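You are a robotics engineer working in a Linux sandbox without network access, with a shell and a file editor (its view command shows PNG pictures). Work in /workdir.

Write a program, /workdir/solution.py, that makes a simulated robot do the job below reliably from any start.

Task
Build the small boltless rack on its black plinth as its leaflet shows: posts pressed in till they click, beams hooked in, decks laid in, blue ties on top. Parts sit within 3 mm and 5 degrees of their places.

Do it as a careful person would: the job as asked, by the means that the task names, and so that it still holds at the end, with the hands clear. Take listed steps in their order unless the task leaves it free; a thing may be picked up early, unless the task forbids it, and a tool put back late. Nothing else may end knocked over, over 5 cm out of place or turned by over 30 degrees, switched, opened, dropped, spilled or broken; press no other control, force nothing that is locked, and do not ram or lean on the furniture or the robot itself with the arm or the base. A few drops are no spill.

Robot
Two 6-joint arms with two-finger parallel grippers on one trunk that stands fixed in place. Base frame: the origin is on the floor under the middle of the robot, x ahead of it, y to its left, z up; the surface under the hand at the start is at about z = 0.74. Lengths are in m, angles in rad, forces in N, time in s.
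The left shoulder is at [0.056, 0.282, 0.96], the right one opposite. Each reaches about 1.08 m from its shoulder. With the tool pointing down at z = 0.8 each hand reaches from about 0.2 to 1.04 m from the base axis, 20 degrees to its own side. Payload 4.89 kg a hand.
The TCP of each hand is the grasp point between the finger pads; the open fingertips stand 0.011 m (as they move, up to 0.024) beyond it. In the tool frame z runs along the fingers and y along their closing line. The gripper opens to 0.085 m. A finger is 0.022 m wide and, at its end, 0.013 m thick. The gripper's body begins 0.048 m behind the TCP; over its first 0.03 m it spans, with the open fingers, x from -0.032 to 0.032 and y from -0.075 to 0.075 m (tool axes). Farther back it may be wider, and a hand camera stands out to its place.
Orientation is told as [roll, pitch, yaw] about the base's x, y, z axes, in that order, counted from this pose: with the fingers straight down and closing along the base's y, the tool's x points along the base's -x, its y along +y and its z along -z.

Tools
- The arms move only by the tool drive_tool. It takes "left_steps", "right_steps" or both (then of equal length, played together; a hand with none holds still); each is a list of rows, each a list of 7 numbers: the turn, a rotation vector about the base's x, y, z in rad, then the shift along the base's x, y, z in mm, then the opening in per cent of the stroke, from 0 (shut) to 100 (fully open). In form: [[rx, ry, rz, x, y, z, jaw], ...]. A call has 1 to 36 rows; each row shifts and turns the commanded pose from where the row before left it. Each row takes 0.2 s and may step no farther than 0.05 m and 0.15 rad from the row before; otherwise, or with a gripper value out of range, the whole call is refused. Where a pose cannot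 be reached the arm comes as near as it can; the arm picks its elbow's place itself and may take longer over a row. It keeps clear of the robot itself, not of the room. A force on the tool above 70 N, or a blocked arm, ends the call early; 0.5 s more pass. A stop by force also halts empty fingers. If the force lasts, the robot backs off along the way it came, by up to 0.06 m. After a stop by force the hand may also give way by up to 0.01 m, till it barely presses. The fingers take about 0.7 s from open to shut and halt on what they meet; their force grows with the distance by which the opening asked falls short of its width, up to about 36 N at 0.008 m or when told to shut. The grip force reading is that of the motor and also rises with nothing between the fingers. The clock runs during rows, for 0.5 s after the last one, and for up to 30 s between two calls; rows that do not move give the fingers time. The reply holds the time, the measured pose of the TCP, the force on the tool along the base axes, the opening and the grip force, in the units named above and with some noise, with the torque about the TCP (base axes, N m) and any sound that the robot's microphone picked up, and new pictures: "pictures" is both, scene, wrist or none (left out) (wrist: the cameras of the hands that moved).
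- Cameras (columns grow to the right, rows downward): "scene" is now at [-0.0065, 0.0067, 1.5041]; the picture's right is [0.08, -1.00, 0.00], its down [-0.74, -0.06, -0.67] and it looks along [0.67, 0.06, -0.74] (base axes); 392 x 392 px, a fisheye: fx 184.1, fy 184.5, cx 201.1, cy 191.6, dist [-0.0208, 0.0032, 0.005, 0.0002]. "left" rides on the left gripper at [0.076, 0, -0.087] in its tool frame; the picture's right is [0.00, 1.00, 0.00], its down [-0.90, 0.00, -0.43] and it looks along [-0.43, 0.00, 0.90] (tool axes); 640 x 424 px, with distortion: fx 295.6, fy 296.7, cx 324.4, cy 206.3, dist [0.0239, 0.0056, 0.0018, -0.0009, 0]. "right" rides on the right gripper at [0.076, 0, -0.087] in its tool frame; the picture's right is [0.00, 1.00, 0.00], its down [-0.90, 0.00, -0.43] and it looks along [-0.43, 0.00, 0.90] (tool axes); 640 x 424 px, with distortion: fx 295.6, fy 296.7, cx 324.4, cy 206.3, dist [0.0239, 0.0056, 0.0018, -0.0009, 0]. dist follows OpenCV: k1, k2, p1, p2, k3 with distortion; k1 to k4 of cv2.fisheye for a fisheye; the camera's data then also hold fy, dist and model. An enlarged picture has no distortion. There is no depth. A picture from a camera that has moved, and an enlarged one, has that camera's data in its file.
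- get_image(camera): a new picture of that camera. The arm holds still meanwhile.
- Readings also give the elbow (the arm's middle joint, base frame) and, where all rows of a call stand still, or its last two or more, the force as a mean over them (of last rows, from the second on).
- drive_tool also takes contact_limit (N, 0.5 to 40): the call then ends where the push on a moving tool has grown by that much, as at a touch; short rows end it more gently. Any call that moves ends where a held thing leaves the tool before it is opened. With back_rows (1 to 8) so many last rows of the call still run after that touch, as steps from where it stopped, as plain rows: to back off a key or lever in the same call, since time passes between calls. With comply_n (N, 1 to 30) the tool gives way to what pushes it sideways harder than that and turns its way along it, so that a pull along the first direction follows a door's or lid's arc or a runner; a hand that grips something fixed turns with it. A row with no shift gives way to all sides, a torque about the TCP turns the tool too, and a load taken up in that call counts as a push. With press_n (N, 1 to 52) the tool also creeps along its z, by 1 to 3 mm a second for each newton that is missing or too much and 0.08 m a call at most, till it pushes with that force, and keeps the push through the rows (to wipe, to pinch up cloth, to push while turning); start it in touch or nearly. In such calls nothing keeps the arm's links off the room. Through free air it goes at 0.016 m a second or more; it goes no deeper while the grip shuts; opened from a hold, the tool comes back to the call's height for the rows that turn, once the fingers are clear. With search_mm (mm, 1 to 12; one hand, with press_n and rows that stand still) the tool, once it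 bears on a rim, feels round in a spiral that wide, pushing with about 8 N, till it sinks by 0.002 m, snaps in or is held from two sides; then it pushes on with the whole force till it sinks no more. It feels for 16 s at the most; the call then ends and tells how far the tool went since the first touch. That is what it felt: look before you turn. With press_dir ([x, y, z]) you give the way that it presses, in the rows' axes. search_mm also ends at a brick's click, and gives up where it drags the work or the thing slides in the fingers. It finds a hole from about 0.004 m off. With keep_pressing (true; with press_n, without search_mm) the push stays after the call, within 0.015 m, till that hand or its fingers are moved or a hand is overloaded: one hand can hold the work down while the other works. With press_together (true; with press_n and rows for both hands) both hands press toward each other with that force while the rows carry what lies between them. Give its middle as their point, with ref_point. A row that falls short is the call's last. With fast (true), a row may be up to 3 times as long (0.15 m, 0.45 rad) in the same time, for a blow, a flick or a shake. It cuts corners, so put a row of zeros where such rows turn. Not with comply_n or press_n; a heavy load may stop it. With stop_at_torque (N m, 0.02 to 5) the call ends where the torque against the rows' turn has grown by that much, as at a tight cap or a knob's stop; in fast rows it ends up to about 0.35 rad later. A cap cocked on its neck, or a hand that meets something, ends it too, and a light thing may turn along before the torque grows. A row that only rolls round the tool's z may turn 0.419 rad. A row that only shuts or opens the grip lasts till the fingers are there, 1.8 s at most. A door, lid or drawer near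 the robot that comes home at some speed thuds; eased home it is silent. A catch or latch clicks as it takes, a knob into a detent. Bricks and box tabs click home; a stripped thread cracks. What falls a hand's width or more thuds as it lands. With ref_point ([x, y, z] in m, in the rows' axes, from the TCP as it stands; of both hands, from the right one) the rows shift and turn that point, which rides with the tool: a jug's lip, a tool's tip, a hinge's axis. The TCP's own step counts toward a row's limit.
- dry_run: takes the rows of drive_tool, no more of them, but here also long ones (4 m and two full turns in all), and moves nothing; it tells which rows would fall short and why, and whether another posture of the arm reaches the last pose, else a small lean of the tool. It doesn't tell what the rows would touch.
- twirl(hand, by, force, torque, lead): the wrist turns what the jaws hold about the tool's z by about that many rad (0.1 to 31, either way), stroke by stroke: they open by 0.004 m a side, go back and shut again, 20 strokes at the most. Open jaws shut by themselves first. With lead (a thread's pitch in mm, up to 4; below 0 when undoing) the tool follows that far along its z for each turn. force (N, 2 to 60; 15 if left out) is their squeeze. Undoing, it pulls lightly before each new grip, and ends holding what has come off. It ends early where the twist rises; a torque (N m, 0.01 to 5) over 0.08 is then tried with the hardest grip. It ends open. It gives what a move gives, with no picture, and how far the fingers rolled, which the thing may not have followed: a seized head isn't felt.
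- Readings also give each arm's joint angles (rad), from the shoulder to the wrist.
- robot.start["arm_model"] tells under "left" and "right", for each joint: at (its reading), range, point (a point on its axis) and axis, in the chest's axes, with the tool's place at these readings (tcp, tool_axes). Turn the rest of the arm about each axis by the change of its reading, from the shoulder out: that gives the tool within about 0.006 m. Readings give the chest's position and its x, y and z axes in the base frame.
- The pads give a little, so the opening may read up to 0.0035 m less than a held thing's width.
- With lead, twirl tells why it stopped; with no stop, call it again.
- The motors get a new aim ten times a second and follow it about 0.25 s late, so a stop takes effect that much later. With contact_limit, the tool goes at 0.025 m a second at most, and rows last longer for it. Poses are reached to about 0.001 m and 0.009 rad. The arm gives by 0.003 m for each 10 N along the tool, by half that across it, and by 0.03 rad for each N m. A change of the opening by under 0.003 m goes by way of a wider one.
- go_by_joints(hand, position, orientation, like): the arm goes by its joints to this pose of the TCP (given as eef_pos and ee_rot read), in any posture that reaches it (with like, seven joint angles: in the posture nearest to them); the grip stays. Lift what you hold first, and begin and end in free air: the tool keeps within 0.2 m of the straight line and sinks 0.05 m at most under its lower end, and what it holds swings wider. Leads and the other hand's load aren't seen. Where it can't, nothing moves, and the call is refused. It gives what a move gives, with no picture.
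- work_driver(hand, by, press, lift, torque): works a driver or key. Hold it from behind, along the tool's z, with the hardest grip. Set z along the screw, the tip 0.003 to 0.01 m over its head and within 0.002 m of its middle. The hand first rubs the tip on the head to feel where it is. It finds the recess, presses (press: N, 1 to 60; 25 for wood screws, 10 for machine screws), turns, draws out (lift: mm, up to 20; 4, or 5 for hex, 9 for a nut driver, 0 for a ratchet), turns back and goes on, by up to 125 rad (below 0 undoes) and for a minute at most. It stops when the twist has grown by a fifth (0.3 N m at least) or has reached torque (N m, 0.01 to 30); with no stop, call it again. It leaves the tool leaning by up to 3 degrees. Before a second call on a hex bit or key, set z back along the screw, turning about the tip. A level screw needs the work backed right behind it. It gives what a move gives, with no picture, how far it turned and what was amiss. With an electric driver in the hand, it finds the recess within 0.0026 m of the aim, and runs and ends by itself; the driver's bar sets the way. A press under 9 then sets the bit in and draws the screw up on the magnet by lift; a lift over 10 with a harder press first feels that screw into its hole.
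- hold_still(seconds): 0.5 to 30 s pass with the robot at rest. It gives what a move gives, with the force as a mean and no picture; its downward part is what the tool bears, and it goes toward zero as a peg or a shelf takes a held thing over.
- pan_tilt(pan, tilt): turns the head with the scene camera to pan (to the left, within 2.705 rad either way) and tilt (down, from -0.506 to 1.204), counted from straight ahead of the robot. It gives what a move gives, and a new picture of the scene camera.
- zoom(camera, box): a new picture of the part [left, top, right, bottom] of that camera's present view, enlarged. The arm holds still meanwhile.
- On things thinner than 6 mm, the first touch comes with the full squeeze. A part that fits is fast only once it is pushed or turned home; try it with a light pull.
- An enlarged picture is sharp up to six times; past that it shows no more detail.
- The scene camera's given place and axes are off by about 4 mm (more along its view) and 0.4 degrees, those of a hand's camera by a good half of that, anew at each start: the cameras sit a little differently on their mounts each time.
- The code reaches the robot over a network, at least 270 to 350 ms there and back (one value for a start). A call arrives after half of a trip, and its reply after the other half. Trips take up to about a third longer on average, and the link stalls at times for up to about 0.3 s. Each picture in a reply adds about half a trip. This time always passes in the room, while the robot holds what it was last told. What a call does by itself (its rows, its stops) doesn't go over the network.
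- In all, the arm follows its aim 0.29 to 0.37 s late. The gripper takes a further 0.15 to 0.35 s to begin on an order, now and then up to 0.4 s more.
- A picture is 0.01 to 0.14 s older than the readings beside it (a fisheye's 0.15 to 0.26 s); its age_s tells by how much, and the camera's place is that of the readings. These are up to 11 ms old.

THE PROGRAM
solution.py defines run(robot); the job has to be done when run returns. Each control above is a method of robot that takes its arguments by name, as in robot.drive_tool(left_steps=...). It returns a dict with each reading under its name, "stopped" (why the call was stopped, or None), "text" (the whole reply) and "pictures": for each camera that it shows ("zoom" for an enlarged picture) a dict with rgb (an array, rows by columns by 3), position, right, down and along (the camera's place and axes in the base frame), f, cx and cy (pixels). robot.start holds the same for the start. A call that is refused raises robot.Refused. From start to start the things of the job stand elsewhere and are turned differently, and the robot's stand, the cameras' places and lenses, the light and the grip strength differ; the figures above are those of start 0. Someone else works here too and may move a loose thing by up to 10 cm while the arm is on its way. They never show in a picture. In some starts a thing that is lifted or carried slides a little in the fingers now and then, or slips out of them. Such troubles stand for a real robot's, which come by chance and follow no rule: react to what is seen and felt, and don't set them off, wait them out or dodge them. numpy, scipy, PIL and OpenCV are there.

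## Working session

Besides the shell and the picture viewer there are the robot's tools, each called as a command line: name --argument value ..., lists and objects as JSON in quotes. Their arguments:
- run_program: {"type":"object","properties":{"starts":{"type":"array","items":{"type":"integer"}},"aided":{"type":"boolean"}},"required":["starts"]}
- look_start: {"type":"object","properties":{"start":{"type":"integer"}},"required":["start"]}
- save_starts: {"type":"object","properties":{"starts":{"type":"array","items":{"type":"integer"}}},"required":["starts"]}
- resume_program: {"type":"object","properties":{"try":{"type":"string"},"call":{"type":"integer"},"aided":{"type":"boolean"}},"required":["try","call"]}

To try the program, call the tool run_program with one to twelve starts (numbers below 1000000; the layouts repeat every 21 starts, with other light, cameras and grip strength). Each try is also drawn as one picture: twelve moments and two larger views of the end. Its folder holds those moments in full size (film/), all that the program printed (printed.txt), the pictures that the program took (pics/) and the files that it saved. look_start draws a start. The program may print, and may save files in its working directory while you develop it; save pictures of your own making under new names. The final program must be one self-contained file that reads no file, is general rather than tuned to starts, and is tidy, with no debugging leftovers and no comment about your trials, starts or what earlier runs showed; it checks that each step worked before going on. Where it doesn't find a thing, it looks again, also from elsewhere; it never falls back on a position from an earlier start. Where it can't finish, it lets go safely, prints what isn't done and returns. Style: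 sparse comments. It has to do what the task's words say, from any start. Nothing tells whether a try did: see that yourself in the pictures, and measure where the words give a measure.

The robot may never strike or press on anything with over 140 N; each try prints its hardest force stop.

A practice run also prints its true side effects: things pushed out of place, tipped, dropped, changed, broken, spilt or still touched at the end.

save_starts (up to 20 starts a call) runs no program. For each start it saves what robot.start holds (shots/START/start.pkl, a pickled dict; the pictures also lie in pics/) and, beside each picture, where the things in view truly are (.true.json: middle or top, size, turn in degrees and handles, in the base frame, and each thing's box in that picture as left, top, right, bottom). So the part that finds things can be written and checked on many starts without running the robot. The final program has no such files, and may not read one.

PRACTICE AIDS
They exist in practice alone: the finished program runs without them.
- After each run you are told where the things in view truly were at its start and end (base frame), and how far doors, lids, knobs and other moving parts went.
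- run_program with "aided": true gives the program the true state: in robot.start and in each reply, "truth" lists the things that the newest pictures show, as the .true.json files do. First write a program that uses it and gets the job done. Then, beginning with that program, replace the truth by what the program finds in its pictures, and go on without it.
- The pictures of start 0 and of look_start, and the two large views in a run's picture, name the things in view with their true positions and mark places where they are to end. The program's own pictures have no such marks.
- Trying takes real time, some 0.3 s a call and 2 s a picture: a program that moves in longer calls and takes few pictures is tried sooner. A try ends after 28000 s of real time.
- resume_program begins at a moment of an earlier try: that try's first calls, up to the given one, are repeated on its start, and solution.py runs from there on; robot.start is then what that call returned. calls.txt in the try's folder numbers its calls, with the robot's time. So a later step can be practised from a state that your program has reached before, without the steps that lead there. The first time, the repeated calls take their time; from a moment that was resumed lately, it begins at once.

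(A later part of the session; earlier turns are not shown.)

```bash
cd /workdir && cat src/70_find.py src/75_moves.py
```

```text
# ---------------------------------------------------------------- finding the parts

LONG_AXES = {'plinth': X, 'post': Z, 'beam': X, 'deck': X, 'tie': Y}
VOXEL = 5 * MM
PROMISING, LIKELY, SURE = 0.2, 0.42, 0.6
STAT = []  #DEV


def grid(*axes):
    return np.stack(np.meshgrid(*axes, indexing='ij'), -1)


def table_tone(views, centre):
    """The warmest of the common pale colours round this spot of the work surface."""
    spots = centre + grid(np.arange(-0.24, 0.24, 0.012), np.arange(-0.24, 0.24, 0.012), [0]).reshape(-1, 3)
    found = []
    for view in views:
        uv, inside = view.project(spots)
        found.append(tones(sample(view.blurred(0.8), uv[None])[0, inside & ~view.hidden(spots)]))
    found = np.concatenate(found)
    trials = found[::len(found) // 400 + 1]
    alike = cdist(trials / [1, 1, 8], found / [1, 1, 8]) < 0.03
    coolness = trials[:, 1] - trials[:, 0]
    counts = alike.sum(1) * ramp(coolness, -0.6, -0.45) * np.exp(-7 * np.maximum(coolness, -0.35))
    return np.median(found[alike[counts.argmax()]], 0)


def rod(axis, middle, length, girths):
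    """Points along a slim part, and rows of points beside it and beyond its ends."""
    along, *across = np.roll(np.eye(3), -axis, 0)
    rows = [np.outer(np.linspace(-0.4, 0.4, 5) * length, along) + s * g * a for s in SIGNS for g, a in zip(girths, across)]
    ends = np.outer([-1, -1, 1, 1, 1], along) * (length / 2 + 11)
    return [(middle + p) * MM for p in (np.outer(np.linspace(-0.48, 0.48, 16) * length, along), np.concatenate(rows + [ends]))]


def plate(length, width, height):
    """Points within the rim of a flat part, and rows of points round it."""
    line, half = np.linspace(-0.8, 0.8, 5), np.array([length, width, 0]) / 2
    rim = np.concatenate([np.c_[line, s + 0 * line, 0 * line][:, order] for s in SIGNS for order in ([0, 1, 2], [1, 0, 2])])
    return [(height * Z + p) * MM for p in (np.r_[rim * (half - 6), rim[::2] * half / 2], rim * (half + 7))]


CORES = {'plinth': plate(260, 140, 14), 'deck': plate(180, 114, 10), 'post': rod(2, 102.5 * Z, 205, (22, 22)),
         'beam': rod(0, 20 * Z, 203, (15, 20)), 'tie': rod(1, 14 * Z, 130, (22, 21))}


class Votes:
    """For each voxel of a block, the share of the views in which it has the colour of each kind of part."""

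    def __init__(self, views, corner, size, barred=()):
        cells = grid(*(np.arange(1.5 * VOXEL, s, 4 * VOXEL) for s in size))
        coarse = apply(corner, cells.reshape(-1, 3))
        fine = grid(*[(np.arange(4) - 1.5) * VOXEL] * 3).reshape(-1, 3) @ corner[:3, :3].T
        wanted = distance_to(barred, coarse[:, None], 0) > 0
        total = np.zeros((len(coarse), 64, len(KINDS) + 1), np.float32)
        weight = np.full((len(coarse), 64, 1), 0.3, np.float32)
        for view in views:
            seen = view.project(coarse)[1] & wanted
            seen[seen] = ~view.hidden(coarse[seen])
            uv, inside = view.project(coarse[seen, None] + fine)
            total[seen] += view.likeness(uv) * inside[..., None]
            weight[seen] += inside[..., None]
        votes = (total / weight).reshape(cells.shape[:3] + (4, 4, 4, -1)).transpose(6, 0, 3, 1, 4, 2, 5)
        votes = votes.reshape(-1, *4 * np.array(cells.shape[:3]))
        self.corner, self.table = corner, votes[-1, :, :, 0]
        self.votes = dict(zip(KINDS, votes))

    def clutter(self, points):
        """How sure it is that something other than bare table is under each point."""
        places = np.moveaxis(apply(inverse(self.corner), points), -1, 0)[:2] / VOXEL
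        return ramp(ndimage.map_coordinates(self.table, places, order=1), 0.25, 0.1)

    def score(self, kind, poses):
        """How well the part's colour fills it, and not its surroundings, in each pose."""
        inner, outer = (ndimage.map_coordinates(self.votes[kind], apply(inverse(self.corner) @ poses, p).T / VOXEL, order=1)
                        for p in CORES[kind])
        sides = (outer ** 2).reshape(-1, 5, len(poses)).mean(1)
        return inner.mean(0) ** 2 - 0.6 * sides.mean(0) - 0.3 * sides.max(0)

    def best_apart(self, kind, poses, count, apart):
        poses = poses[np.argsort(-self.score(kind, poses))[:3000]]
        axes, middles = poses[:, :3, :3] @ LONG_AXES[kind], apply(poses, SHAPES[kind].middle[None])[:, 0]
        kept, left = [], np.ones(len(poses), bool)
        while left.any() and len(kept) < count:
            i = left.argmax()
            kept.append(i)
            away = middles - middles[i]
            away -= 0.8 * np.outer(away @ axes[i], axes[i])
            left &= norm(away) + 0.05 * norm(np.cross(axes, axes[i])) > apart
        return poses[kept]

    def guesses(self, kind, count, rng, tries=30000):
        """The best poses for a kind of part: drawn at random round the votes, then improved by trial."""
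        middle, inner, votes = SHAPES[kind].middle, CORES[kind][0], self.votes[kind] ** 2
        flat = kind in ('plinth', 'deck')
        chance = np.maximum(votes - (0 if flat else ndimage.uniform_filter(votes, 13)), 0).astype(float) ** 3 + 1e-12
        if kind != 'post':
            chance[:, :, 8:] *= 0.05
        seeds = np.c_[np.unravel_index(rng.choice(chance.size, tries, p=chance.ravel() / chance.sum()), chance.shape)]
        tilts = rng.choice([0, 0, 0, 90, 90, *range(55, 90, 5)], tries) * DEG * (kind == 'post')
        R = turn(np.outer(rng.uniform(0, 2 * np.pi, tries), Z)) @ turn(np.outer(tilts, X))
        poses = pose(apply(self.corner, seeds * VOXEL) - (R @ rng.choice(inner, tries)[..., None])[..., 0], R)
        poses[rng.random(tries) < {'plinth': 1, 'deck': 0.8}.get(kind, 0), 2, 3] = TABLE_Z
        freedom = np.array([0, 0, 1, 1, 1, 0]) if kind == 'plinth' else 1
        for keep, size in zip((200, 160, 120, 80, 80, 60, 60, 40, 40), (1, 1, 1, 0.6, 0.6, 0.4, 0.4, 0.25, 0.15)):
            poses = np.repeat(self.best_apart(kind, poses, keep, 0.012), 40, 0)
            steps = rng.normal(size=(len(poses), 6)) * (rng.random((len(poses), 6)) < 0.5) * freedom * size
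            steps[::40] = 0
            axes = poses[:, :3, :3] @ LONG_AXES[kind] * (not flat)
            spin, shift = (s + k * axes * dot(axes, s)[:, None] for s, k in zip(np.split(steps, 2, 1), (-1, 2.5)))
            R = turn(0.07 * spin) @ poses[:, :3, :3]
            poses = pose(apply(poses, middle[None])[:, 0] + 0.005 * shift - R @ middle, R)
            poses = poses[self.score(kind, poses).reshape(-1, 40).argmax(1) + np.arange(0, len(poses), 40)]
        return self.best_apart(kind, poses, count, 0.02)


def variants(kind, T):
    """The ways a part may lie along the line that its colour fills."""
    core = CORES[kind][0].mean(0)
    along = T[:3, :3] @ LONG_AXES[kind]
    if kind == 'deck':
        return []
    if kind == 'post' and abs(along[2]) > 0.9:
        foot = apply(T, core) - core
        foot[2] = np.clip(foot[2], TABLE_Z, TABLE_Z + 18 * MM)
        return [flat_pose(*foot, heading(T[:, 0]) + yaw * DEG) for yaw in range(0, 180, 30)]
    aside = unit(np.cross(Z, along))
    up = np.cross(along, aside)
    lying = {'post': [np.c_[aside, up, along], np.c_[-aside, up, -along]], 'beam': [np.c_[along, aside, up]],
             'tie': [np.c_[-aside, along, up]]}[kind]
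    rolls = np.arange(4) * (45 if kind == 'post' else 90) * DEG
    return [pose(apply(T, core) - R @ core, R) for R in (turn(along * roll) @ R for R in lying for roll in rolls)]


def levelled(part):
    """Takes out a tilt that is only noise; tells whether the part stands level."""
    tilt = np.cross(part.pose[:3, 2], Z)
    stands = part.pose[2, 2] > np.cos((2.5 if part.kind in ('post', 'deck') else 12) * DEG) and abs(part.pose[2, 0]) < 0.04
    if stands:
        part.pose = turned(part.pose, unit(tilt) * np.arcsin(norm(tilt)), part.middle)
    return stands


def appeal(part, views, others):
    """How well the views bear a pose out, and how plausible it is."""
    points = apply(part.pose, part.shape.points)
    sunk = 0.1 * (distance_to([p.solid for p in others], points, 0) < -3 * MM)
    sunk += 0.3 * ramp(TABLE_Z - points[:, 2].min(), 4 * MM, 12 * MM)
    return edge_support(part, views, others)[0] + 0.1 * (part.pose[2, 2] > 0.98) - sunk


def best_fit(kind, poses, views, reaches, freedom, others):
    """Fits the edges from each of these poses; gives the part with the most appeal, and that appeal."""
    tried = [Part(kind, T) for T in poses]
    for part in tried:
        fit([part], views, reaches, freedom, others)
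    return max(((part, appeal(part, views, others)) for part in tried), key=lambda pair: pair[1])


def resting(part):
    return on_table(part) if part.kind == 'plinth' else level(part) if levelled(part) else free(part)


def clarity(view, points, others):
    seen = view.project(points)[1] & ~view.hidden(points, others)
    return np.sum(seen * view.focal[0] / norm(points - view.pose[:3, 3]))


def pin_down(guess, views, others, reaches):
    """The exact pose of a part that is known roughly; it counts as level unless it fits much better aslant."""
    kind, best, score, others = guess.kind, guess, 0, [p for p in others if p is not guess]
    views = sorted(views, key=lambda v: -clarity(v, apply(guess.pose, CORES[kind][0]), others))[:7]
    for stage in range(4):
        T, before = best.pose, score
        poses = [shifted(T, s * 9 * MM * T[:3, :3] @ LONG_AXES[kind]) for s in (0, -1, 1)] + variants(kind, T)
        best, score = best_fit(kind, poses, views, (6, 4, 2.5) if stage else reaches, resting, others)
        if score < max(before + 0.04, PROMISING):
            break
    if score > PROMISING:
        upright = [] if kind == 'post' else variants(kind, best.pose)[:1]
        aslant, aslant_score = best_fit(kind, [best.pose, *upright], views, (4, 3, 2), free, others)
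        best = aslant if aslant_score > score + 0.08 else best
    fit([best], views, (2, 2), resting if best.pose[2, 2] > 0.99999 else free, others)
    return Part(kind, min((best.pose, best.pose @ HALF_TURN), key=lambda twin: gap(twin, guess.pose)[1]))


def contrast(part, views, others):
    """How much more the part has its colour than what is seen on either side of it."""
    inner, found = apply(part.pose, CORES[part.kind][0]), [np.zeros(12)]
    for view in views:
        aside = unit(np.cross(part.pose[:3, :3] @ LONG_AXES[part.kind], inner - view.pose[:3, 3]))
        uv, inside = view.project(inner + np.multiply.outer([0, -1, 1], aside * (0.125 if part.kind == 'deck' else 0.021)))
        likeness = view.likeness(uv, KINDS.index(part.kind))
        found.append((likeness[0] - 0.8 * likeness[1:].max(0))[inside.all(0) & ~view.hidden(inner, others)])
    return np.concatenate(found).mean()


def merit(part, views, others):
    """How sure it is that the part is there; one view alone does not make it likely."""
    others = [p for p in others if p is not part]
    supports, counts = np.array([edge_support(part, [view], others) for view in views]).T
    witnesses = np.sum((supports > 0.25) & (counts > 30))
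    return (supports @ counts / max(counts.sum(), 1) + 0.4 * min(contrast(part, views, others), 0.5)) * min(witnesses / 2, 1)


def overlap(part, others, margin=3 * MM):
    inner = apply(part.pose, CORES[part.kind][0])
    return np.mean(distance_to([p.solid for p in others], inner[:, None], 0) < margin) > 0.36


def find_plinth(views, rng):
    votes = Votes(views, pose((0.42, -0.55, TABLE_Z + 9 * MM)), (0.8, 1.05, 0.02))
    T = votes.guesses('plinth', 1, rng)
    if votes.score('plinth', T)[0] < 0.3:
        return None
    return Part('plinth', T[0] @ (HALF_TURN if T[0, 0, 1] < 0 else np.eye(4)))


def best_parts(parts, least, count, others):
    """Up to so many of the parts with more than the least merit, none of them in another's place."""
    chosen = []
    for part in sorted(parts, key=lambda p: -p.merit):
        if part.merit > least and len(chosen) < count and not overlap(part, others + chosen):
            chosen.append(part)
    return chosen


# ---------------------------------------------------------------- moving about and looking

PARKED_EYE = np.array([0.50, 0.46, 1.17])
UNSEEN = Shape([box(1600, (-450, 400), (0, 235))], 1e3)


def corners(low, high):
    return np.array(list(itertools.product(*zip(low, high))))


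def backed_off(tool, share=1.0):
    return shifted(tool, -share * BACK_OFF * tool[:3, 2])


def camera_poses(eye, target, rolls):
    """Tool poses that put the camera at the eye, with the target well clear of the fingers in the picture."""
    along = unit(target - eye)
    right = unit(np.cross(Z, along * [1, 1, 0] + 1e-4 * X))
    C = pose(eye, np.c_[right, np.cross(along, right), along])
    return C @ pose(rotation=turn(np.outer(rolls, Z)) @ turn(-9 * DEG * X)) @ inverse(CAMERA_IN_TOOL)


class Worker:
    """Moves the arms among the things that are known."""

    def __init__(self, robot):
        self.rig = Rig(robot)
        self.rng = np.random.default_rng(0)
        self.rack, self.built, self.loose, self.unseen = None, [], [], True

    def rack_solids(self, slots):
        return [(SHAPES['plinth'], self.rack.pose)] + [(SHAPES[s.kind], self.rack.pose @ s.pose) for s in slots]

    def solids(self, arm):
        other = self.rig.other(arm)
        return ([p.solid for p in self.loose if p is not arm.load] + (self.rack_solids(self.built) if self.rack else []) +
                [other.body.balls(other.tool) + [0, 0, 0, 0.004]])

    @property
    def zones(self):
        if self.rack is None:
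            return [(UNSEEN, flat_pose(0.9, 0, TABLE_Z, -90 * DEG))]
        return [(BACKDROP, self.rack.pose)] + [(UNSEEN, self.rack.pose)] * self.unseen

    def travel(self, arm, goal):
        path = PathFinder(arm.body, arm.aim, goal, self.solids(arm), self.zones).path(self.rng)
        if path is None:
            raise Trouble(f'no free way for the {arm.name} arm')
        arm.trail = []
        stop = arm.follow(path, still=1)
        self.check(arm)
        if stop:
            raise Trouble(f'the {arm.name} arm was stopped on its way')
        arm.trail = [goal]

    def glide(self, arm, goal):
        """A straight, careful move that is noted, so that the hand can go back the same way."""
        stop = arm.slide(goal, 6 * MM, contact_limit=5, still=1)
        self.check(arm)
        if stop:
            raise Trouble(f'the {arm.name} hand met something')
        arm.trail.append(goal)

    def withdraw(self, arm):
        while arm.trail:
            arm.slide(arm.trail.pop(), 4 * MM, contact_limit=12, still=1)

    def check(self, arm):
        """Makes sure that the last move neither lost the load nor brought a link against something."""
        if arm.load and arm.width < 1.5 * MM:
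            part, arm.load = arm.load, None
            self.loose.remove(part)
            arm.trail = [backed_off(arm.aim)]
            raise Trouble(f'the {part.kind} slipped out of the fingers')
        if 'leant on' in self.rig.reply['text']:
            raise Trouble(f'the {arm.name} arm touched something')

    def park(self, arm):
        """Draws the arm back to where it is out of the way and its camera watches the rack."""
        target = (self.rack.pose[:3, 3] if self.rack else np.array([0.85, 0, TABLE_Z])) + 0.1 * Z
        goal = camera_poses(PARKED_EYE * [1, arm.side, 1] + 0.15 * X * bool(arm.load), target, [0])[0]
        if gap(arm.aim, goal)[0] > 0.02 or gap(arm.aim, goal)[1] > 0.1:
            self.travel(arm, goal)
        if arm.opening < STROKE and not arm.load:
            arm.set_jaws(STROKE)

    def look_from(self, arm, eye, target):
        """A picture of the target from the eye, or from as near to it as the arm gets."""
        home = PARKED_EYE * [1, arm.side, 1] + 0.05 * Z
        for share in np.arange(0, 1, 0.1):
            poses = camera_poses(eye + share * (home - eye), target, np.arange(-180, 180, 15) * DEG)
            room = arm.body.room(poses, self.solids(arm), self.zones)
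            poses = poses[(room > [0.04, 0.02, 0.015]).all(1)]
            if len(poses):
                self.travel(arm, poses[np.argmin(poses[:, 2, 2] + 0.12 * poses[:, 0, 0])])
                return arm.look()
        return arm.look()
```

```bash
cd /workdir && cat src/78_plan.py
```

```text
# ---------------------------------------------------------------- choosing what to move

Transfer = namedtuple('Transfer', 'cost arm part grasp width way_out way_in slot taker', defaults=(None, None))
STEPS = rack_steps()
SLOTS = [slot for step in STEPS for slot in step]
HOPELESS = 25
MEETING_POINT = np.array([0.67, 0, 1.02])


def blocked(kind, poses, solids):
    """Whether a part would run into one of the solids along these poses."""
    poses = np.concatenate([between(A, B, 8 * MM) for A, B in zip(poses, poses[1:])])
    return distance_to(solids, apply(poses, CORES[kind][0]), 0).min() < 2 * MM


def hindmost(slots):
    return [s for s in slots if not any(other.behind(s) for other in slots)]


def resting_poses(kind):
    """The ways a part can lie on a level surface, with its middle over the origin."""
    rolls = [turn(LONG_AXES[kind] * quarter * 90 * DEG) for quarter in {'deck': [0], 'beam': [0, 1, 3]}.get(kind, range(4))]
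    turns = [np.eye(3)] + [turn(90 * DEG * X) @ R for R in rolls[::2]] if kind == 'post' else rolls
    shape = SHAPES[kind]
    return np.array([pose(-(R @ shape.middle) * [1, 1, 0] - Z * (shape.points @ R[2]).min(), R) for R in turns])


class Planner(Worker):
    def rates(self, part, ways, built, loose):
        """For each arm, the costs and ways of all grasps at one end of a transfer."""
        self.rig.keep_in_touch()
        others = [p.solid for p in loose if p is not part]
        ways = [way._replace(cost=way.cost + HOPELESS * blocked(part.kind, way.poses, others)) for way in ways]
        solids = self.rack_solids(built) + others + part.bumps
        return [best_rates(arm.side, part.kind, ways, solids, self.zones) for arm in self.rig.arms]

    def cheapest(self, part, picks, places, slot=None):
        grasps = GRASPS[part.kind]
        costs = np.array([pick[0] + place[0] for pick, place in zip(picks, places)]) + grasps.costs + part.shunned
        a, i = np.unravel_index(costs.argmin(), costs.shape)
        return Transfer(min(costs[a, i], HOPELESS), self.rig.arms[a], part, grasps.poses[i], grasps.widths[i],
                        picks[a][1][i], places[a][1][i], slot)

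    def pick_cost(self, part, built, loose):
        rates = self.rates(part, ways_out(part), built, loose)
        return min(HOPELESS, *(np.min(costs + GRASPS[part.kind].costs + part.shunned) for costs, _ in rates))

    def open_slots(self, kind):
        return [s for s in SLOTS if s.kind == kind and s not in self.built]

    def state_before(self, slot):
        """What will be built, and what of other kinds will still lie about, when it is this slot's turn."""
        earlier = SLOTS[:SLOTS.index(slot)]
        later_kinds = {s.kind for s in SLOTS if s not in earlier} - {slot.kind}
        return {*self.built, *earlier}, [p for p in self.loose if p.kind in later_kinds]

    def later_costs(self, parts, slots):
        """What it will cost to bring each of the parts to each of the slots."""
        costs = np.zeros((len(parts), len(slots)))
        for j, slot in enumerate(slots if len(parts) > 1 else ()):
            state = self.state_before(slot)
            places = self.rates(parts[0], ways_in(slot, self.rack.pose), *state)
            for i, part in enumerate(parts):
                costs[i, j] = self.cheapest(part, self.rates(part, ways_out(part), *state), places).cost
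        return costs

    def at_risk(self, step):
        """Parts of other kinds that this step would put out of reach."""
        near = [p for p in self.loose if p.kind != step[0].kind and norm(p.middle - self.rack.middle) < 0.33]
        after = [self.pick_cost(p, self.built + step, []) for p in near]
        return [p for p, cost in zip(near, after) if cost > 10 and cost > self.pick_cost(p, self.built, []) + 4]

    def hindrance(self, risky, built, loose):
        return sum(self.pick_cost(p, self.built + built, loose) - self.pick_cost(p, self.built, []) for p in risky)

    def cost_without(self, blocker, transfer):
        part, loose = transfer.part, [p for p in self.loose if p is not blocker]
        ends = ways_out(part), ways_in(transfer.slot, self.rack.pose)
        return self.cheapest(part, *(self.rates(part, ways, self.built, loose) for ways in ends)).cost

    def next_transfer(self, step):
        """The best move for the open slots of a step, bearing in mind the parts that come after."""
        parts, slots = [p for p in self.loose if p.kind == step[0].kind], self.open_slots(step[0].kind)
        if not parts:
            raise Trouble(f'no loose {step[0].kind} is to be seen')
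        later, risky, options = self.later_costs(parts, slots), self.at_risk(step), []
        harm = {s: self.hindrance(risky, [s], []) for s in hindmost(step)}
        for i, part in enumerate(parts):
            picks = self.rates(part, ways_out(part), self.built, self.loose)
            relief = self.hindrance(risky, [], [part])
            for slot in harm:
                places = self.rates(part, ways_in(slot, self.rack.pose), self.built, self.loose)
                transfer = self.cheapest(part, picks, places, slot)
                rest = np.delete(np.delete(later, i, 0), slots.index(slot), 1)
                total = 0.9 * transfer.cost + rest[linear_sum_assignment(rest)].sum() + harm[slot] - relief
                options.append((total + 999 * (transfer.cost == HOPELESS), transfer))
        transfer = min(options, key=lambda option: option[0])[1]
        first = [(p, HOPELESS) for p in risky if harm[transfer.slot] > 2 or len(step) == 1]
        first += [(p, cost - 2) for p, cost in [*zip(parts, later.min(1)), (transfer.part, transfer.cost)] if cost > 12]
        if transfer.cost == HOPELESS:
            ends = [transfer.part.middle, (self.rack.pose @ transfer.slot.pose)[:3, 3]]
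            near = sorted(self.loose, key=lambda p: cdist([p.middle], ends).min())[:5]
            first += [(p, HOPELESS) for p in near if self.cost_without(p, transfer) < HOPELESS]
        for part, least in first:
            if self.pick_cost(part, self.built, self.loose) > 14:
                detour = self.drag(part)
            else:
                detour = self.detour(part, least, part in parts) or least > 20 and self.handover(part, hindmost(step))
            if detour:
                return detour
        if transfer.cost == HOPELESS:
            raise Trouble(f'no way to bring a {transfer.slot.kind} to its place')
        return transfer

    def free_spots(self, part, rests, briefly):
        """Poses in which the part can rest on bare table, the handiest first; for a short while also on the plinth."""
        count, corner, shape = 6000, self.votes.corner, part.shape
        room = ndimage.distance_transform_edt(self.votes.table > 0.55) * VOXEL
        places = apply(corner, self.rng.random((count, 3)) * [*room.shape, 0] * VOXEL) * [1, 1, 0] + TABLE_Z * Z
        on_plinth = np.arange(count) < 40 * briefly
        places[on_plinth] = apply(self.rack.pose, self.rng.uniform(-1, 1, (on_plinth.sum(), 3)) * [0.03, 0.02, 0] + PLINTH_TOP * MM * Z)
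        poses = pose(places, turn(np.outer(self.rng.uniform(0, 2 * np.pi, count), Z))) @ self.rng.choice(rests, count)
        under = apply(inverse(corner) @ poses, shape.points[::9]).T[:2] / VOXEL
        poses = poses[on_plinth | (ndimage.map_coordinates(room, under, order=1).min(0) > 0.009)]
        solids = self.rack_solids(self.built) + [p.solid for p in self.loose if p is not part]
        poses = poses[distance_to(solids, apply(shifted(poses, 8 * MM * Z), shape.points[::3]), 0) > 7 * MM]
        return poses[np.argsort(poses[:, 0, 3] - 20 * poses[:, 2, 3] + self.rng.uniform(0, 0.3, len(poses)))]

    def detour(self, part, least, briefly):
        """A transfer to a free spot from which the part can be built in, if that costs less than the given least."""
        picks, best = self.rates(part, ways_out(part), self.built, self.loose), None
        states = [(self.state_before(s), s) for s in self.open_slots(part.kind)]
        onward = [(state, self.rates(part, ways_in(slot, self.rack.pose), *state)) for state, slot in states]
        rests = resting_poses(part.kind)
        for T in self.free_spots(part, rests[1:] if part.kind == 'post' else rests[:1], briefly)[:70]:
            ways = [Way([T, shifted(T, LIFT * Z)])]
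            transfer = self.cheapest(part, picks, self.rates(part, ways, self.built, self.loose))
            if transfer.cost < least:
                cost = transfer.cost + min(self.cheapest(Part(part.kind, T), self.rates(part, ways, *state), places).cost
                                           for state, places in onward)
                if cost < least:
                    best, least = transfer, cost
        return best

    def meetings(self, part, arms, costs, count=4000):
        """Pairs of grasps, each with a pose in free air where both arms reach the part so; the cheapest first."""
        poses = GRASPS[part.kind].poses
        chosen = [self.rng.choice(len(c), count, p=np.exp(-c) / np.exp(-c).sum()) for c in costs]
        between_hands = unit(sum(poses[i, :3, 2] for i in chosen))
        R = turn(unit(np.cross(between_hands, -Z)) * np.arccos(-between_hands[:, 2:]))
        R = turn(self.rng.normal(0, 0.25, (count, 3))) @ turn(np.outer(self.rng.uniform(0, 2 * np.pi, count), Z)) @ R
        middles = self.rng.normal(MEETING_POINT, 0.04, (count, 3))
        T = pose(middles - R @ part.shape.middle, R)
        fine = [(linkage(arm.side, G)[0] > 0.04) & (G[:, 1, 2] * arm.side < -0.3)
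                for arm, G in zip(arms, (T @ poses[i] for i in chosen))]
        total = np.where(np.all(fine, 0), sum(c[i] for c, i in zip(costs, chosen)), np.inf)
        total += 25 * np.maximum(OVER_TABLE_X - middles[:, 0], 0)
        return [(total[k], T[k], [i[k] for i in chosen]) for k in np.argsort(total)[:250] if total[k] < HOPELESS]

    def handover(self, part, slots):
        """A transfer that ends in free air, where the other hand takes the part by a grasp that serves better."""
        grasps, options = GRASPS[part.kind], []
        picks = self.rates(part, ways_out(part), self.built, self.loose)
        places = [self.rates(part, ways_in(s, self.rack.pose), self.built, self.loose) for s in slots if s.kind == part.kind]
        put_down = np.where(grasps.poses[:, 2, 2] < -0.8, 6, np.inf)
        solids = self.rack_solids(self.built) + [p.solid for p in self.loose if p is not part]
        for a in (0, 1):
            arms = self.rig.arms[a], self.rig.arms[1 - a]
            costs = grasps.costs + [picks[a][0] + part.shunned, np.min([put_down] + [p[1 - a][0] for p in places], 0)]
            for cost, T, (i, j) in self.meetings(part, arms, costs) if costs[0].min() < HOPELESS else ():
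                holds = [(arm, grasps.poses[k], grasps.widths[k]) for arm, k in zip(arms, (i, j))]
                for (arm, G, width), (other, H, other_width) in (holds, holds[::-1]):
                    balls = Body(other.side, other_width).balls(T @ H) * [1, 1, 1, 1.3] + [0, 0, 0, 6 * MM]
                    cost += rate(arm.side, one_grasp(G, width), Way([T]), solids + [balls], self.zones)[0]
                taker = Transfer(0, arms[1], part, *holds[1][1:], None, None)
                options.append(Transfer(cost, arms[0], part, *holds[0][1:], picks[a][1][i], Way([T]), None, taker))
        return min((t for t in options if t.cost < HOPELESS), key=lambda t: t.cost, default=None)

    def drag(self, part):
        """A pull over the table, with the shut fingertips, that brings a part to where it can be gripped."""
        rest = [p for p in self.loose if p is not part]
        others, options = self.rack_solids(self.built) + [p.solid for p in rest], []
        line, outline = apply(part.pose, CORES[part.kind][0]), apply(part.pose, part.shape.points[::5])
        along = heading(part.pose[:3, :3] @ LONG_AXES[part.kind])
        for angle, length in itertools.product(np.arange(0, 360, 30) * DEG, (0.02, 0.04, 0.07, 0.11, 0.16)):
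            shift = length * turn((along + angle) * Z)[:, 0]
            swept = outline + np.outer(np.arange(0, length, 6 * MM), unit(shift))[:, None]
            fresh = swept[cdist(swept.reshape(-1, 3)[:, :2], outline[:, :2]).min(1).reshape(swept.shape[:2]) > 10 * MM]
            if distance_to(others, swept, 0).min() > min(distance_to(others, outline, 0), 5 * MM) - 2 * MM:
                cost = self.pick_cost(Part(part.kind, shifted(part.pose, shift)), self.built, rest)
                cost += length * (15 + 30 * abs(np.sin(angle))) + min(self.votes.clutter(fresh).sum() / 10, 8)
                options.append((cost, shift))
        fingertips, best = pushers(0 * Z), None
        for (cost, shift), point in itertools.product(sorted(options, key=lambda option: option[0])[:6], line[1::2]):
            top = next(p for p in point + np.outer(np.arange(0, 0.1, MM), Z)
                       if part.shape.distance(apply(inverse(part.pose), p)) > 0)
            course = [flat_pose(*(top + share * shift), along) for share in np.linspace(0, 1, 6)]
            ways = Way(course, 0, 0), Way(course[::-1], 0, 0)
            for arm in self.rig.arms:
                costs = sum(rate(arm.side, fingertips, way, others + part.bumps, self.zones) for way in ways)
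                total = cost + costs.min() / 2 + 25 * norm(point - part.middle - 0.02 * unit(shift))
                if total < (best.cost if best else HOPELESS):
                    touch = inverse(part.pose) @ course[0] @ fingertips.poses[costs.argmin()]
                    best = Transfer(total, arm, part, touch, 0, None, Way([shifted(part.pose, shift)]))
        return best

    def rate_held(self, arm, way):
        return rate(arm.side, one_grasp(inverse(arm.held), arm.width), way, self.solids(arm)[:-1], self.zones)[0] + way.cost

    def onward(self, arm, slots):
        """Where the load can go as it is held: into one of these slots, or else onto a free spot."""
        part = arm.load
        options = [(way, slot) for slot in slots if slot.kind == part.kind for way in ways_in(slot, self.rack.pose)]
        options += [(Way([T, shifted(T, LIFT * Z)], 8 + 3 * T[0, 3]), None)
                    for T in self.free_spots(part, resting_poses(part.kind), len(options) > 0)[:300]]
        costs = [self.rate_held(arm, way) for way, _ in options]
        if not np.isfinite(costs).any():
            raise Trouble(f'no place to put the {part.kind} down')
        return Transfer(min(costs), arm, part, inverse(arm.held), arm.width, None, *options[np.argmin(costs)])

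    def shun(self, transfer):
        """Makes the grasps that are like this one dearer."""
        moves = inverse(transfer.grasp) @ GRASPS[transfer.part.kind].poses
        alike = (moves[:, 0, 0] > 0.95) & (moves[:, 1, 1] > 0.95) & (norm(moves[:, :3, 3]) < 0.02)
        transfer.part.shunned = transfer.part.shunned + 2.5 * alike
```

```bash
cd /workdir && sed -n 1,270p src/80_job.py
```

```text
# ---------------------------------------------------------------- the job

LOOKOUTS = {'left': [((-0.26, -0.22, 0.46), (-0.24, -0.04, 0.04)), ((-0.42, 0.0, 0.42), (-0.22, 0.03, 0.05)),
                     ((-0.06, -0.10, 0.44), (-0.25, 0.0, 0.05))],
            'right': [((0.10, -0.24, 0.46), (0.08, -0.08, 0.0)), ((0.33, -0.06, 0.42), (0.10, -0.06, 0.0))]}
MORE_LOOKOUTS = {'left': [((-0.20, 0.04, 0.38), (-0.12, 0.12, 0)), ((-0.02, -0.32, 0.36), (0, 0, 0.03)),
                          ((-0.42, -0.24, 0.38), (-0.38, -0.14, 0))],
                 'right': [((0.20, 0.04, 0.38), (0.10, 0.12, 0)), ((0.30, -0.26, 0.38), (0.26, -0.14, 0))]}
HEAD_TILES = [((-0.42, -0.28, 0), (-0.05, 0.15, 0.1)), ((-0.2, -0.25, 0), (0.2, 0.1, 0.1)), ((0.0, -0.3, 0), (0.4, 0.12, 0))]
TABLE_MIDDLE = np.array([0.82, 0, TABLE_Z])
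DEEP_ENOUGH = {'post': 10 * MM, 'beam': 8 * MM, 'deck': 3.5 * MM, 'tie': 6 * MM}
PUSHES = {'post': (4, 7, 11, 16), 'beam': (4, 7), 'deck': (4, 7), 'tie': (4, 7, 11, 16)}
SMALL_SLIPS = np.r_[np.zeros((1, 3)), 9 * np.eye(3), -9 * np.eye(3)]
LARGE_SLIPS = np.r_[SMALL_SLIPS, grid((-14, 0, 14), (0, 14), (-45, -30, -15, 0, 15, 30, 45)).reshape(-1, 3)]
MOST_MOVES, MOST_SETBACKS = 80, 14
ASIDES = [(0, 0), (0, 0), (0, 1.2), (0, -1.2), (1.2, 0), (-1.2, 0), (0, 2.2), (0, -2.2)]


def stray(kind, A, B):
    """How far apart any point of a part is between two poses."""
    return norm(apply(A, SHAPES[kind].points) - apply(B, SHAPES[kind].points)).max()


class Builder(Planner):
    silent, amiss, phantoms = 0, (), ()

    @property
    def free_arms(self):
        return [arm for arm in self.rig.arms if not arm.load]

    @property
    def step(self):
        """The leaflet's step that is under way, or its last."""
        return next((step for step in STEPS if not set(step) <= set(self.built)), STEPS[-1])

    def set_built(self, slots):
        self.built = slots
        boxes = [SHAPES['plinth'].boxes] + [SHAPES[s.kind].boxes + np.r_[np.tile(s.pose[:3, 3], 2), 0, 0] for s in slots]
        self.rack.shape = Shape(np.concatenate(boxes), 3.5, np.concatenate(boxes)[:, 7])

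    def watch(self, arm, points):
        """Pictures of these points from the hand, the head and the other hand."""
        views = [arm.look(), self.rig.zoom(points), self.rig.zoom(points, self.rig.other(arm))]
        return [v for v in views if v]

    # -------------------------------------------------------- surveying

    def look_round(self, lookouts, wander):
        """Pictures of the whole work surface from the free hands; with wander, from a little off the usual places."""
        views = []
        for arm in self.free_arms:
            for eye, target in lookouts[arm.name]:
                eye, target = np.array([eye, target]) + wander * self.rng.uniform(-1, 1, (2, 3)) * [1, 1, 0.2]
                views.append(self.look_from(arm, *apply(self.rack.pose, np.array([eye, target]))))
            self.park(arm)
        return views

    def overview(self, wander):
        tiles = [self.rig.zoom(apply(self.rack.pose, corners(*tile))) for tile in HEAD_TILES]
        return [v for v in tiles if v] + self.look_round(LOOKOUTS, wander) + [arm.look() for arm in self.free_arms]

    def first_look(self):
        """Finds the plinth and learns how the cameras sit and how they see colour."""
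        rig = self.rig
        rig.turn_head(TABLE_MIDDLE + 0.04 * Z)
        rough = [rig.zoom(TABLE_MIDDLE + corners((-0.25, -0.35, 0), (0.25, 0.3, 0)))]
        for views in (rough, [arm.look() for arm in rig.arms]):
            for view in views:
                view.camera.table_tone = table_tone([view], TABLE_MIDDLE)
            self.rack = self.rack or find_plinth(views, self.rng)
        if self.rack is None:
            raise Trouble('the plinth is not to be seen')
        views = self.overview(0)
        for camera in rig.cameras:
            camera.table_tone = table_tone([v for v in views if v.camera is camera], self.rack.pose[:3, 3])
        by_head, by_hands = (find_plinth([v for v in views if (v.camera is rig.head) == head], self.rng) for head in (True, False))
        if by_head and by_hands:
            seen, true = (unit(apply(inverse(rig.scene.pose), p.middle)) for p in (by_head, by_hands))
            rig.head.correct(np.r_[np.cross(seen, true), 0, 0, 0])
        self.rack = by_hands or self.rack
        fit([self.rack], views, (8, 6, 4, 3, 2, 2), on_table, cameras=rig.cameras)
        return views

    def locate_rack(self, views):
        fit([self.rack], views, (8, 5, 3, 2), on_table, self.loose)
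        if edge_support(self.rack, views, self.loose)[0] < 0.3:
            found = find_plinth(views, self.rng)
            if found is None:
                raise Trouble('the plinth is not to be seen')
            self.rack.pose = found.pose
            fit([self.rack], views, (8, 6, 4, 3, 2), on_table)

    def search(self, kind, count, rivals, views, others):
        """Looks anywhere for so many parts of a kind, asking less the longer it takes; rivals are those seen before."""
        decoys = [p for p in (*self.phantoms, *(Part(s.kind, self.rack.pose @ s.pose) for s in self.built)) if p.kind == kind]
        guesses = []
        for number, least in enumerate(np.linspace(SURE + 0.03, LIKELY, 27)):
            good = best_parts(rivals, min(least, SURE), count, others)
            if len(good) == count:
                break
            if number % 9 == 0:
                guesses = [Part(kind, T) for T in self.votes.guesses(kind, 30, self.rng)]
                guesses.sort(key=lambda p: contrast(p, views, others) + self.votes.score(kind, p.pose[None])[0])
            guesses = [p for p in guesses if not overlap(p, others + good) and not overlap(p, decoys, 12 * MM)]
            if guesses:
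                part = pin_down(guesses.pop(), views, others + good, (9, 6, 4))
                part.merit = 0 if overlap(part, decoys, 12 * MM) else merit(part, views, others + good)
                STAT.append([kind, number, part.merit, part.merit, part])  #DEV
                rivals = rivals + [part]
                self.rig.keep_in_touch()
        return best_parts(rivals, LIKELY, count, others)

    def locate_parts(self, views):
        """Finds the loose parts, first where they were seen earlier; tells whether all of them are seen for sure."""
        held = [arm.load for arm in self.rig.arms if arm.load]
        wanted = Counter(s.kind for s in SLOTS if s not in self.built) - Counter(p.kind for p in held)
        earlier, known = [p for p in self.loose if p not in held], [self.rack, *self.loose]
        self.votes = Votes(views, self.rack.pose @ pose((-0.54, -0.42, 2 * MM)), (1.06, 0.78, 0.24), [(BACKDROP, self.rack.pose)])
        for part in earlier:
            fit([part], views, (4, 3, 2), resting, known)
            part.merit = merit(part, views, known) if edge_support(part, views, known)[1] > 60 else 0.5
        found = best_parts(earlier, SURE, len(earlier), [self.rack, *held])
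        for kind in ('deck', 'beam', 'tie', 'post'):
            found = [p for p in found if p.kind != kind]
            found += self.search(kind, wanted[kind], [p for p in earlier if p.kind == kind], views, [self.rack, *held, *found])
        fit([self.rack, *found], views, (4, 3, 2, 2), resting, held, self.rig.cameras)
        self.loose = held + found
        return sum(p.merit > SURE for p in found) == sum(wanted.values())

    def survey(self, wander):
        """Takes stock of the rack and of all the parts that are not built in."""
        first = not self.rig.head.settled
        for arm in self.rig.arms:
            self.withdraw(arm)
        for arm in self.rig.arms:
            self.park(arm)
        self.unseen = True
        views = self.first_look() if first else self.overview(wander)
        self.locate_rack(views)
        if not self.locate_parts(views):
            views += self.look_round(MORE_LOOKOUTS, wander)
            self.locate_parts(views)
        if first:
            for camera in self.rig.cameras:
                camera.settle()
        self.unseen = False
        self.note('survey', len(self.built), len(views), *['%s %.2f' % (p.kind[0], p.merit) for p in self.loose], views=views)
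        for slot in self.step:
            if slot in self.built:
                self.accept(slot, *self.misfit(slot, views), 4 * MM)
        if len(self.built) == len(SLOTS):
            self.amiss = [slot for slot in SLOTS if self.misfit(slot, views)[1] > 6 * MM]

    def misfit(self, slot, views):
        """A built part as the views show it, and how far that is from its place."""
        rest = copy.copy(self)
        rest.rack = copy.copy(self.rack)
        rest.set_built([s for s in self.built if s is not slot])
        place = self.rack.pose @ slot.pose
        others = [rest.rack, *self.loose]
        part = best_fit(slot.kind, [place, shifted(place, 5 * MM * Z)], views, (4, 3, 2, 1.5), seated, others)[0]
        support, count = edge_support(part, views, others)
        self.note('misfit', slot.name, inverse(place) @ part.pose, support, count)
        return part, stray(slot.kind, part.pose, place) if support > 0.2 or count < 150 else np.inf

    def accept(self, slot, part, error, tolerance):
        """Counts a part as loose again if it is too far from its place."""
        if error > tolerance:
            self.set_built([s for s in self.built if s is not slot])
            self.loose.append(part)
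            raise Trouble(f'the {slot.name} does not sit right')

    # -------------------------------------------------------- picking up

    def relocate(self, arm, part):
        before = part.pose
        views, known = self.watch(arm, apply(part.pose, part.shape.points)), [self.rack, *self.loose]
        part.views = views + part.views[:3] * int(edge_support(part, views, known)[0] > 0.4)
        part.pose = pin_down(part, part.views, known, (7, 5, 3)).pose
        self.note('prelook', inverse(before) @ part.pose, edge_support(part, views, known)[0], merit(part, views, known), views=views)
        if edge_support(part, views, known)[0] < 0.3:
            self.loose.remove(part)
            self.phantoms += (Part(part.kind, before),) * int(part.merit < SURE)
            raise Trouble(f'the {part.kind} is not where it was')

    def approach(self, transfer):
        """Brings the open hand before the part and looks closely; gives the grip, or None if the plan no longer fits."""
        arm, part, before = transfer.arm, transfer.part, transfer.part.pose
        grip = grips(transfer.way_out, transfer.grasp)[0]
        self.park(self.rig.other(arm))
        loaded = Body(arm.side, transfer.width, (part.shape, inverse(transfer.grasp)))
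        carry = PathFinder(loaded, shifted(grip, LIFT * Z), transfer.way_in.poses[-1] @ transfer.grasp,
                           [s for s in self.solids(arm) if s[1] is not before], self.zones)
        if carry.path(self.rng) is None:
            self.shun(transfer)
            return None
        arm.set_jaws(transfer.width + transfer.way_out.jaw_room)
        self.travel(arm, backed_off(grip))
        self.relocate(arm, part)
        return part.pose @ inverse(before) @ grip if stray(part.kind, before, part.pose) < 5 * MM else None

    def grasp(self, transfer, grip):
        """Moves in and shuts the fingers, a little short if they meet something; gives the part's pose in the tool."""
        arm, kind = transfer.arm, transfer.part.kind
        held, transfer.part.views = inverse(transfer.grasp), []
        self.glide(arm, backed_off(grip, 0.7))
        arm.trim(0 * Z, 1.2 * MM)
        if arm.slide(grip, 6 * MM, contact_limit=4, still=1):
            short = 2 * MM - (inverse(grip) @ arm.tool)[2, 3]
            if short > 8 * MM:
                tips = np.outer(SIGNS, (arm.width / 2 + 6.5 * MM) * Y) + (fingertip(arm.width) + 6 * MM) * Z
                transfer.part.bumps.append(np.c_[apply(arm.tool, tips), [8 * MM] * 2])
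                raise Trouble(f'something is in the way to the {kind}')
            held = shifted(held, short * Z)
            arm.slide(backed_off(grip, short / BACK_OFF))
        arm.trim(0 * Z, 1.2 * MM)
        self.check(arm)
        opening = arm.opening
        arm.set_jaws(0)
        self.note('grasp', arm=arm)
        if abs(arm.width - transfer.width) > 4 * MM or arm.width < 1.5 * MM:
            arm.set_jaws(opening)
            raise Trouble(f'the fingers missed the {kind}')
        arm.trail = []
        return held

    def pull(self, transfer):
        """Drags a part over the table under the shut fingertips."""
        arm, part = transfer.arm, transfer.part
        touch, shift = part.pose @ transfer.grasp, (transfer.way_in.poses[0] - part.pose)[:3, 3]
        self.park(self.rig.other(arm))
        arm.set_jaws(0)
        self.travel(arm, backed_off(touch))
        self.glide(arm, shifted(touch, 8 * MM * Z))
        arm.trim(0 * Z)
        if arm.slide(shifted(touch, -7 * MM * Z), 2 * MM, contact_limit=3, still=1):
            start = arm.tool
            arm.slide(shifted(arm.aim, -1.5 * MM * Z), still=1)
            self.note('pressed', arm=arm)
            arm.slide(shifted(arm.aim, shift), 4 * MM, contact_limit=10, still=1)
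            self.note('pulled', arm=arm)
            part.pose = shifted(part.pose, (arm.tool - start)[:3, 3] * [1, 1, 0])
            part.start_afresh()
        arm.trail = [backed_off(arm.aim), shifted(arm.aim, 5 * MM * Z)]
        self.withdraw(arm)
        self.relocate(arm, part)

    def take(self, transfer, grip):
        arm, part = transfer.arm, transfer.part
        arm.held, arm.load, grip = self.grasp(transfer, grip), part, arm.aim
        stop = arm.slide(shifted(arm.aim, LIFT * Z), 6 * MM, contact_limit=15, still=1)
        self.check(arm)
        if stop:
            arm.slide(grip, 2 * MM, contact_limit=20)
            self.let_go(arm)
            raise Trouble(f'the {part.kind} does not come free')

    # -------------------------------------------------------- putting in

    def measure(self, arm):
        """Finds from pictures how the load sits in the fingers and where the rack is."""
        part, tool = arm.load, arm.tool
        points = apply(part.pose, part.shape.points)
        views = self.watch(arm, np.r_[points + 0.025 * (Y + Z), points - 0.025 * (Y + Z)])
        others = [p for p in self.loose if p is not part]
        before, rack = part.pose, self.rack.pose  #DEV
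        for slips in (SMALL_SLIPS, LARGE_SLIPS):
            guesses = [tool @ pose((x * MM, 0, z * MM), turn(a * DEG * Y)) @ arm.held for x, z, a in slips]
```

```bash
cd /workdir && sed -n 271,520p src/80_job.py
```

```text
            part.pose = best_fit(part.kind, guesses, views, (9, 6, 4, 3), lambda p: pinched(p, tool), [self.rack, *others])[0].pose
            if edge_support(part, views, [self.rack, *others])[0] > 0.42:
                break
        fit([self.rack, part], views, (4, 3, 2, 1.5, 1.5), lambda p: pinched(p, tool) if p is part else on_table(p),
            others, [v.camera for v in views])
        supports = [edge_support(p, views, [self.rack, *self.loose]) for p in (part, self.rack)]
        self.note('measure', inverse(before) @ part.pose, inverse(rack) @ self.rack.pose, *np.ravel(supports), views=views)
        if any(support < 0.25 and count > 150 for support, count in supports):
            raise Trouble(f'the {part.kind} or the rack is not where it was')
        arm.held = inverse(tool) @ part.pose

    def grip_at(self, arm, place):
        """The tool pose that holds the load at this place in the rack's frame."""
        return self.rack.pose @ place @ inverse(arm.held)

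    def load_place(self, arm):
        return inverse(self.rack.pose) @ arm.tool @ arm.held

    def line_up(self, arm, place):
        self.glide(arm, self.grip_at(arm, place))
        arm.trim(arm.held[:3, 3])

    def nudge(self, arm, place, step, limit):
        """Moves the load toward this place till it touches something; tells whether it did."""
        stop = arm.slide(self.grip_at(arm, place), step, contact_limit=limit, still=1)
        self.note('nudge', place, arm=arm)
        self.check(arm)
        return bool(stop)

    def thread(self, arm, outside, inside):
        """Takes a beam in between the posts: its right end first, then, with that on its post, the left end."""
        askew = turned(outside, Z * (inside[1, 3] - outside[1, 3] - 7 * MM) / 0.2, outside[:3, 3] - 0.1 * X)
        offset = -2.5 * MM
        self.line_up(arm, shifted(outside, offset * X))
        while self.nudge(arm, shifted(askew, offset * X), 2 * MM, 3.5) and offset > -6 * MM:
            offset -= 2 * MM
            self.nudge(arm, shifted(outside, offset * X), 3 * MM, 8)
        for offset in np.arange(1.2, 5.5, 0.8) * MM:
            if self.nudge(arm, shifted(askew, offset * X), 0.6 * MM, 3):
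                offset = self.load_place(arm)[0, 3] - askew[0, 3] + 0.5 * MM
            if not self.nudge(arm, shifted(inside, offset * X), 2 * MM, 5) or self.load_place(arm)[1, 3] > inside[1, 3] - 5 * MM:
                return
        raise Trouble('the beam does not go between the posts')

    def between_posts(self, arm, place):
        """The place, shifted along the beam to midway between the touches on the two posts."""
        place, touches = shifted(place, (self.load_place(arm) - place)[0, 3] * X), []
        self.nudge(arm, place, 2 * MM, 5)
        for side in SIGNS:
            self.nudge(arm, shifted(place, side * 5 * MM * X), 0.6 * MM, 2.5)
            touches.append((self.load_place(arm) - place)[0, 3])
        return shifted(place, np.mean(touches) * X)

    def press(self, arm, goal, limits):
        """Presses down toward the goal, harder in stages, till it clicks or is held up well short."""
        heard = len(self.rig.heard)
        for limit in limits:
            arm.slide(shifted(goal, -(1 + 0.5 * limit) * MM * Z), 2 * MM, contact_limit=limit, still=1)
            self.note('press', limit, (arm.tool - goal)[2, 3] * 1000, arm=arm)
            self.check(arm)
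            if 'snap' in self.rig.heard[heard:] or limit > limits[0] and (arm.tool - goal)[2, 3] > 7 * MM:
                return

    def insert(self, arm, seat, hover):
        """Lowers the load into its seat, a little aside if it meets a rim."""
        kind, clicks = arm.load.kind, self.rig.clicks
        corners_of_seat = apply(seat, arm.load.shape.points)
        self.measure(arm)
        for aside in ASIDES:
            aside = np.r_[aside if kind in ('post', 'tie') else (0, sum(aside)), 0] * MM
            start = self.between_posts(arm, shifted(hover, aside)) if kind == 'beam' else shifted(hover, aside)
            self.line_up(arm, start)
            self.press(arm, self.grip_at(arm, shifted(seat, (start - hover)[:3, 3])), PUSHES[kind])
            if self.rig.clicks > clicks:
                return
            self.measure(arm)
            height = (apply(self.load_place(arm), arm.load.shape.points) - corners_of_seat)[:, 2].max()
            self.note('height', height * 1000)
            if height < DEEP_ENOUGH[kind]:
                return
            arm.slide(self.grip_at(arm, start), 3 * MM, contact_limit=10, still=1)
        raise Trouble(f'the {kind} does not go in')

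    def push_home(self, slot):
        """Pushes with the shut fingers on top of a part, or of the tie that caps it; gives the arm that did."""
        place = self.rack.pose @ slot.pose
        pile = [slot] + [s for s in self.built if s.kind == 'tie' and s.pose[0, 3] == slot.pose[0, 3]]
        top = pile[-1].pose[2, 3] + SHAPES[pile[-1].kind].high[:, 2].max()
        ways, way = pushers((top - slot.pose[2, 3]) * Z), Way([place, shifted(place, 22 * MM * Z)], 0, 0)
        solids = self.rack_solids([s for s in self.built if s not in pile]) + [p.solid for p in self.loose]
        costs = [rate(arm.side, ways, way, solids, self.zones) + 0.3 * (gap(arm.aim, place)[0] > 0.25) for arm in self.rig.arms]
        a, i = np.unravel_index(np.argmin(costs), np.shape(costs))
        arm, goal = self.rig.arms[a], place @ ways.poses[i]
        if not np.isfinite(costs[a][i]):
            raise Trouble(f'no way to push the {slot.name} home')
        self.park(self.rig.other(arm))
        arm.set_jaws(0)
        self.travel(arm, shifted(goal, 22 * MM * Z))
        arm.trim(0 * Z)
        self.press(arm, goal, (5, 10, 16, 24))
        self.withdraw(arm)
        return arm

    def click_posts(self):
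        """Pushes on the posts, the newest first, till as many clicks hold as there are posts."""
        posts = [s for s in self.built if s.kind == 'post']
        for slot in posts[::-1]:
            if self.rig.clicks + self.silent < len(posts):
                self.push_home(slot)
        self.silent = max(0, len(posts) - self.rig.clicks)

    def inspect(self, arm, slot):
        views = self.watch(arm, apply(self.rack.pose @ slot.pose, SHAPES[slot.kind].points))
        fit([self.rack], views, (3, 2), on_table, self.loose)
        self.note('placed', self.rig.clicks, views=views)
        return self.misfit(slot, views)

    def bring(self, arm, way):
        """Carries the load to where it hovers over its seat."""
        hover, *outer = (inverse(self.rack.pose) @ T for T in way.poses[1:])
        kind, held = arm.load.kind, arm.held
        self.travel(arm, self.grip_at(arm, outer[-1]))
        for place, following in zip(outer[::-1], [*outer[-2::-1], hover]):
            self.measure(arm)
            if stray(kind, held, arm.held) > 7 * MM and not np.isfinite(self.rate_held(arm, way)):
                raise Trouble(f'the {kind} has slid too far in the fingers')
            if kind == 'beam' and following is hover:
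                self.thread(arm, place, hover)
            else:
                self.line_up(arm, place)
                self.glide(arm, self.grip_at(arm, following))

    def build_in(self, transfer):
        arm, slot = transfer.arm, transfer.slot
        seat, hover = (inverse(self.rack.pose) @ T for T in transfer.way_in.poses[:2])
        if stray(slot.kind, self.load_place(arm), hover) > 25 * MM:
            self.bring(arm, transfer.way_in)
        self.insert(arm, seat, hover)
        self.loose.remove(self.let_go(arm))
        self.set_built(self.built + [slot])
        part, error = self.inspect(arm, slot)
        if 2 * MM < error < DEEP_ENOUGH[slot.kind] and slot.kind != 'deck':
            part, error = self.inspect(self.push_home(slot), slot)
        self.accept(slot, part, error, 2.5 * MM)

    def set_down(self, transfer):
        arm, (spot, above) = transfer.arm, transfer.way_in.poses
        self.travel(arm, above @ inverse(arm.held))
        with suppress(Trouble):
            self.measure(arm)
            self.glide(arm, above @ inverse(arm.held))
        if arm.load:
            arm.slide(shifted(spot, -8 * MM * Z) @ inverse(arm.held), 2 * MM, contact_limit=3)
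            self.let_go(arm).start_afresh()

    def hand_over(self, transfer):
        giver, part, taking = transfer.arm, transfer.part, transfer.taker
        taker = taking.arm
        self.travel(giver, transfer.way_in.poses[0] @ transfer.grasp)
        self.measure(giver)
        taker.set_jaws(taking.width + JAW_ROOM)
        grip = part.pose @ taking.grasp
        if taker.body.room(grip[None], [Body(giver.side, giver.width).balls(giver.tool)])[0, 0] < 5 * MM:
            raise Trouble(f'the {part.kind} has slid too far in the fingers')
        self.travel(taker, backed_off(grip))
        self.measure(giver)
        held = self.grasp(taking, part.pose @ taking.grasp)
        self.let_go(giver)
        taker.load, taker.held = part, held
        self.park(giver)

    def let_go(self, arm):
        part, arm.load = arm.load, None
        arm.set_jaws(arm.width + JAW_ROOM)
        arm.trail = [backed_off(arm.aim)]
        self.withdraw(arm)
        return part

    def note(self, *args, **kwargs):
        pass

    # -------------------------------------------------------- the whole

    def deliver(self, transfer):
        if transfer.slot:
            self.build_in(transfer)
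        elif transfer.taker:
            self.hand_over(transfer)
        else:
            self.set_down(transfer)

    def move_one(self, tries_with_load):
        """Brings one part a step further."""
        slots = [s for s in self.step if s not in self.built]
        for arm in self.rig.arms:
            if arm.load:
                transfer = self.onward(arm, hindmost(slots) if tries_with_load < 2 else [])
                self.note('onward', transfer=transfer)
                return self.deliver(transfer)
        transfer = self.next_transfer(slots)
        self.note('transfer', transfer=transfer)
        if not transfer.width:
            return self.pull(transfer)
        try:
            grip = self.approach(transfer)
            if grip is not None:
                self.take(transfer, grip)
                self.deliver(transfer)
        except Trouble:
            self.shun(transfer)
            raise

    def work(self):
        """Goes through the leaflet; after a setback, and at the end, it takes stock anew."""
        setbacks, tries_with_load, fresh = 0, 0, False
        for _ in range(MOST_MOVES):
            try:
                if not fresh:
                    self.survey(0.06 * bool(setbacks))
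                    fresh = True
                elif len(self.built) < len(SLOTS):
                    self.move_one(tries_with_load)
                    self.click_posts()
                    fresh = len(self.built) < len(SLOTS)
                else:
                    return
            except Trouble as trouble:
                print('Setback:', trouble)
                setbacks, fresh = setbacks + 1, False
                tries_with_load = tries_with_load + 1 if len(self.free_arms) < 2 else 0
                if setbacks > MOST_SETBACKS:
                    return

    def stand_clear(self):
        for arm in self.rig.arms:
            with suppress(Trouble):
                self.withdraw(arm)
                if arm.load:
                    self.set_down(self.onward(arm, []))
                self.park(arm)


def run(robot):
    builder = Builder(robot)
    builder.work()
    builder.stand_clear()
    missing = [slot.name for slot in SLOTS if slot not in builder.built or slot in builder.amiss]
    missing += ['the click of a post'] * bool(builder.silent)
    print('Not done: ' + ', '.join(missing) if missing else 'The rack is built.')
```

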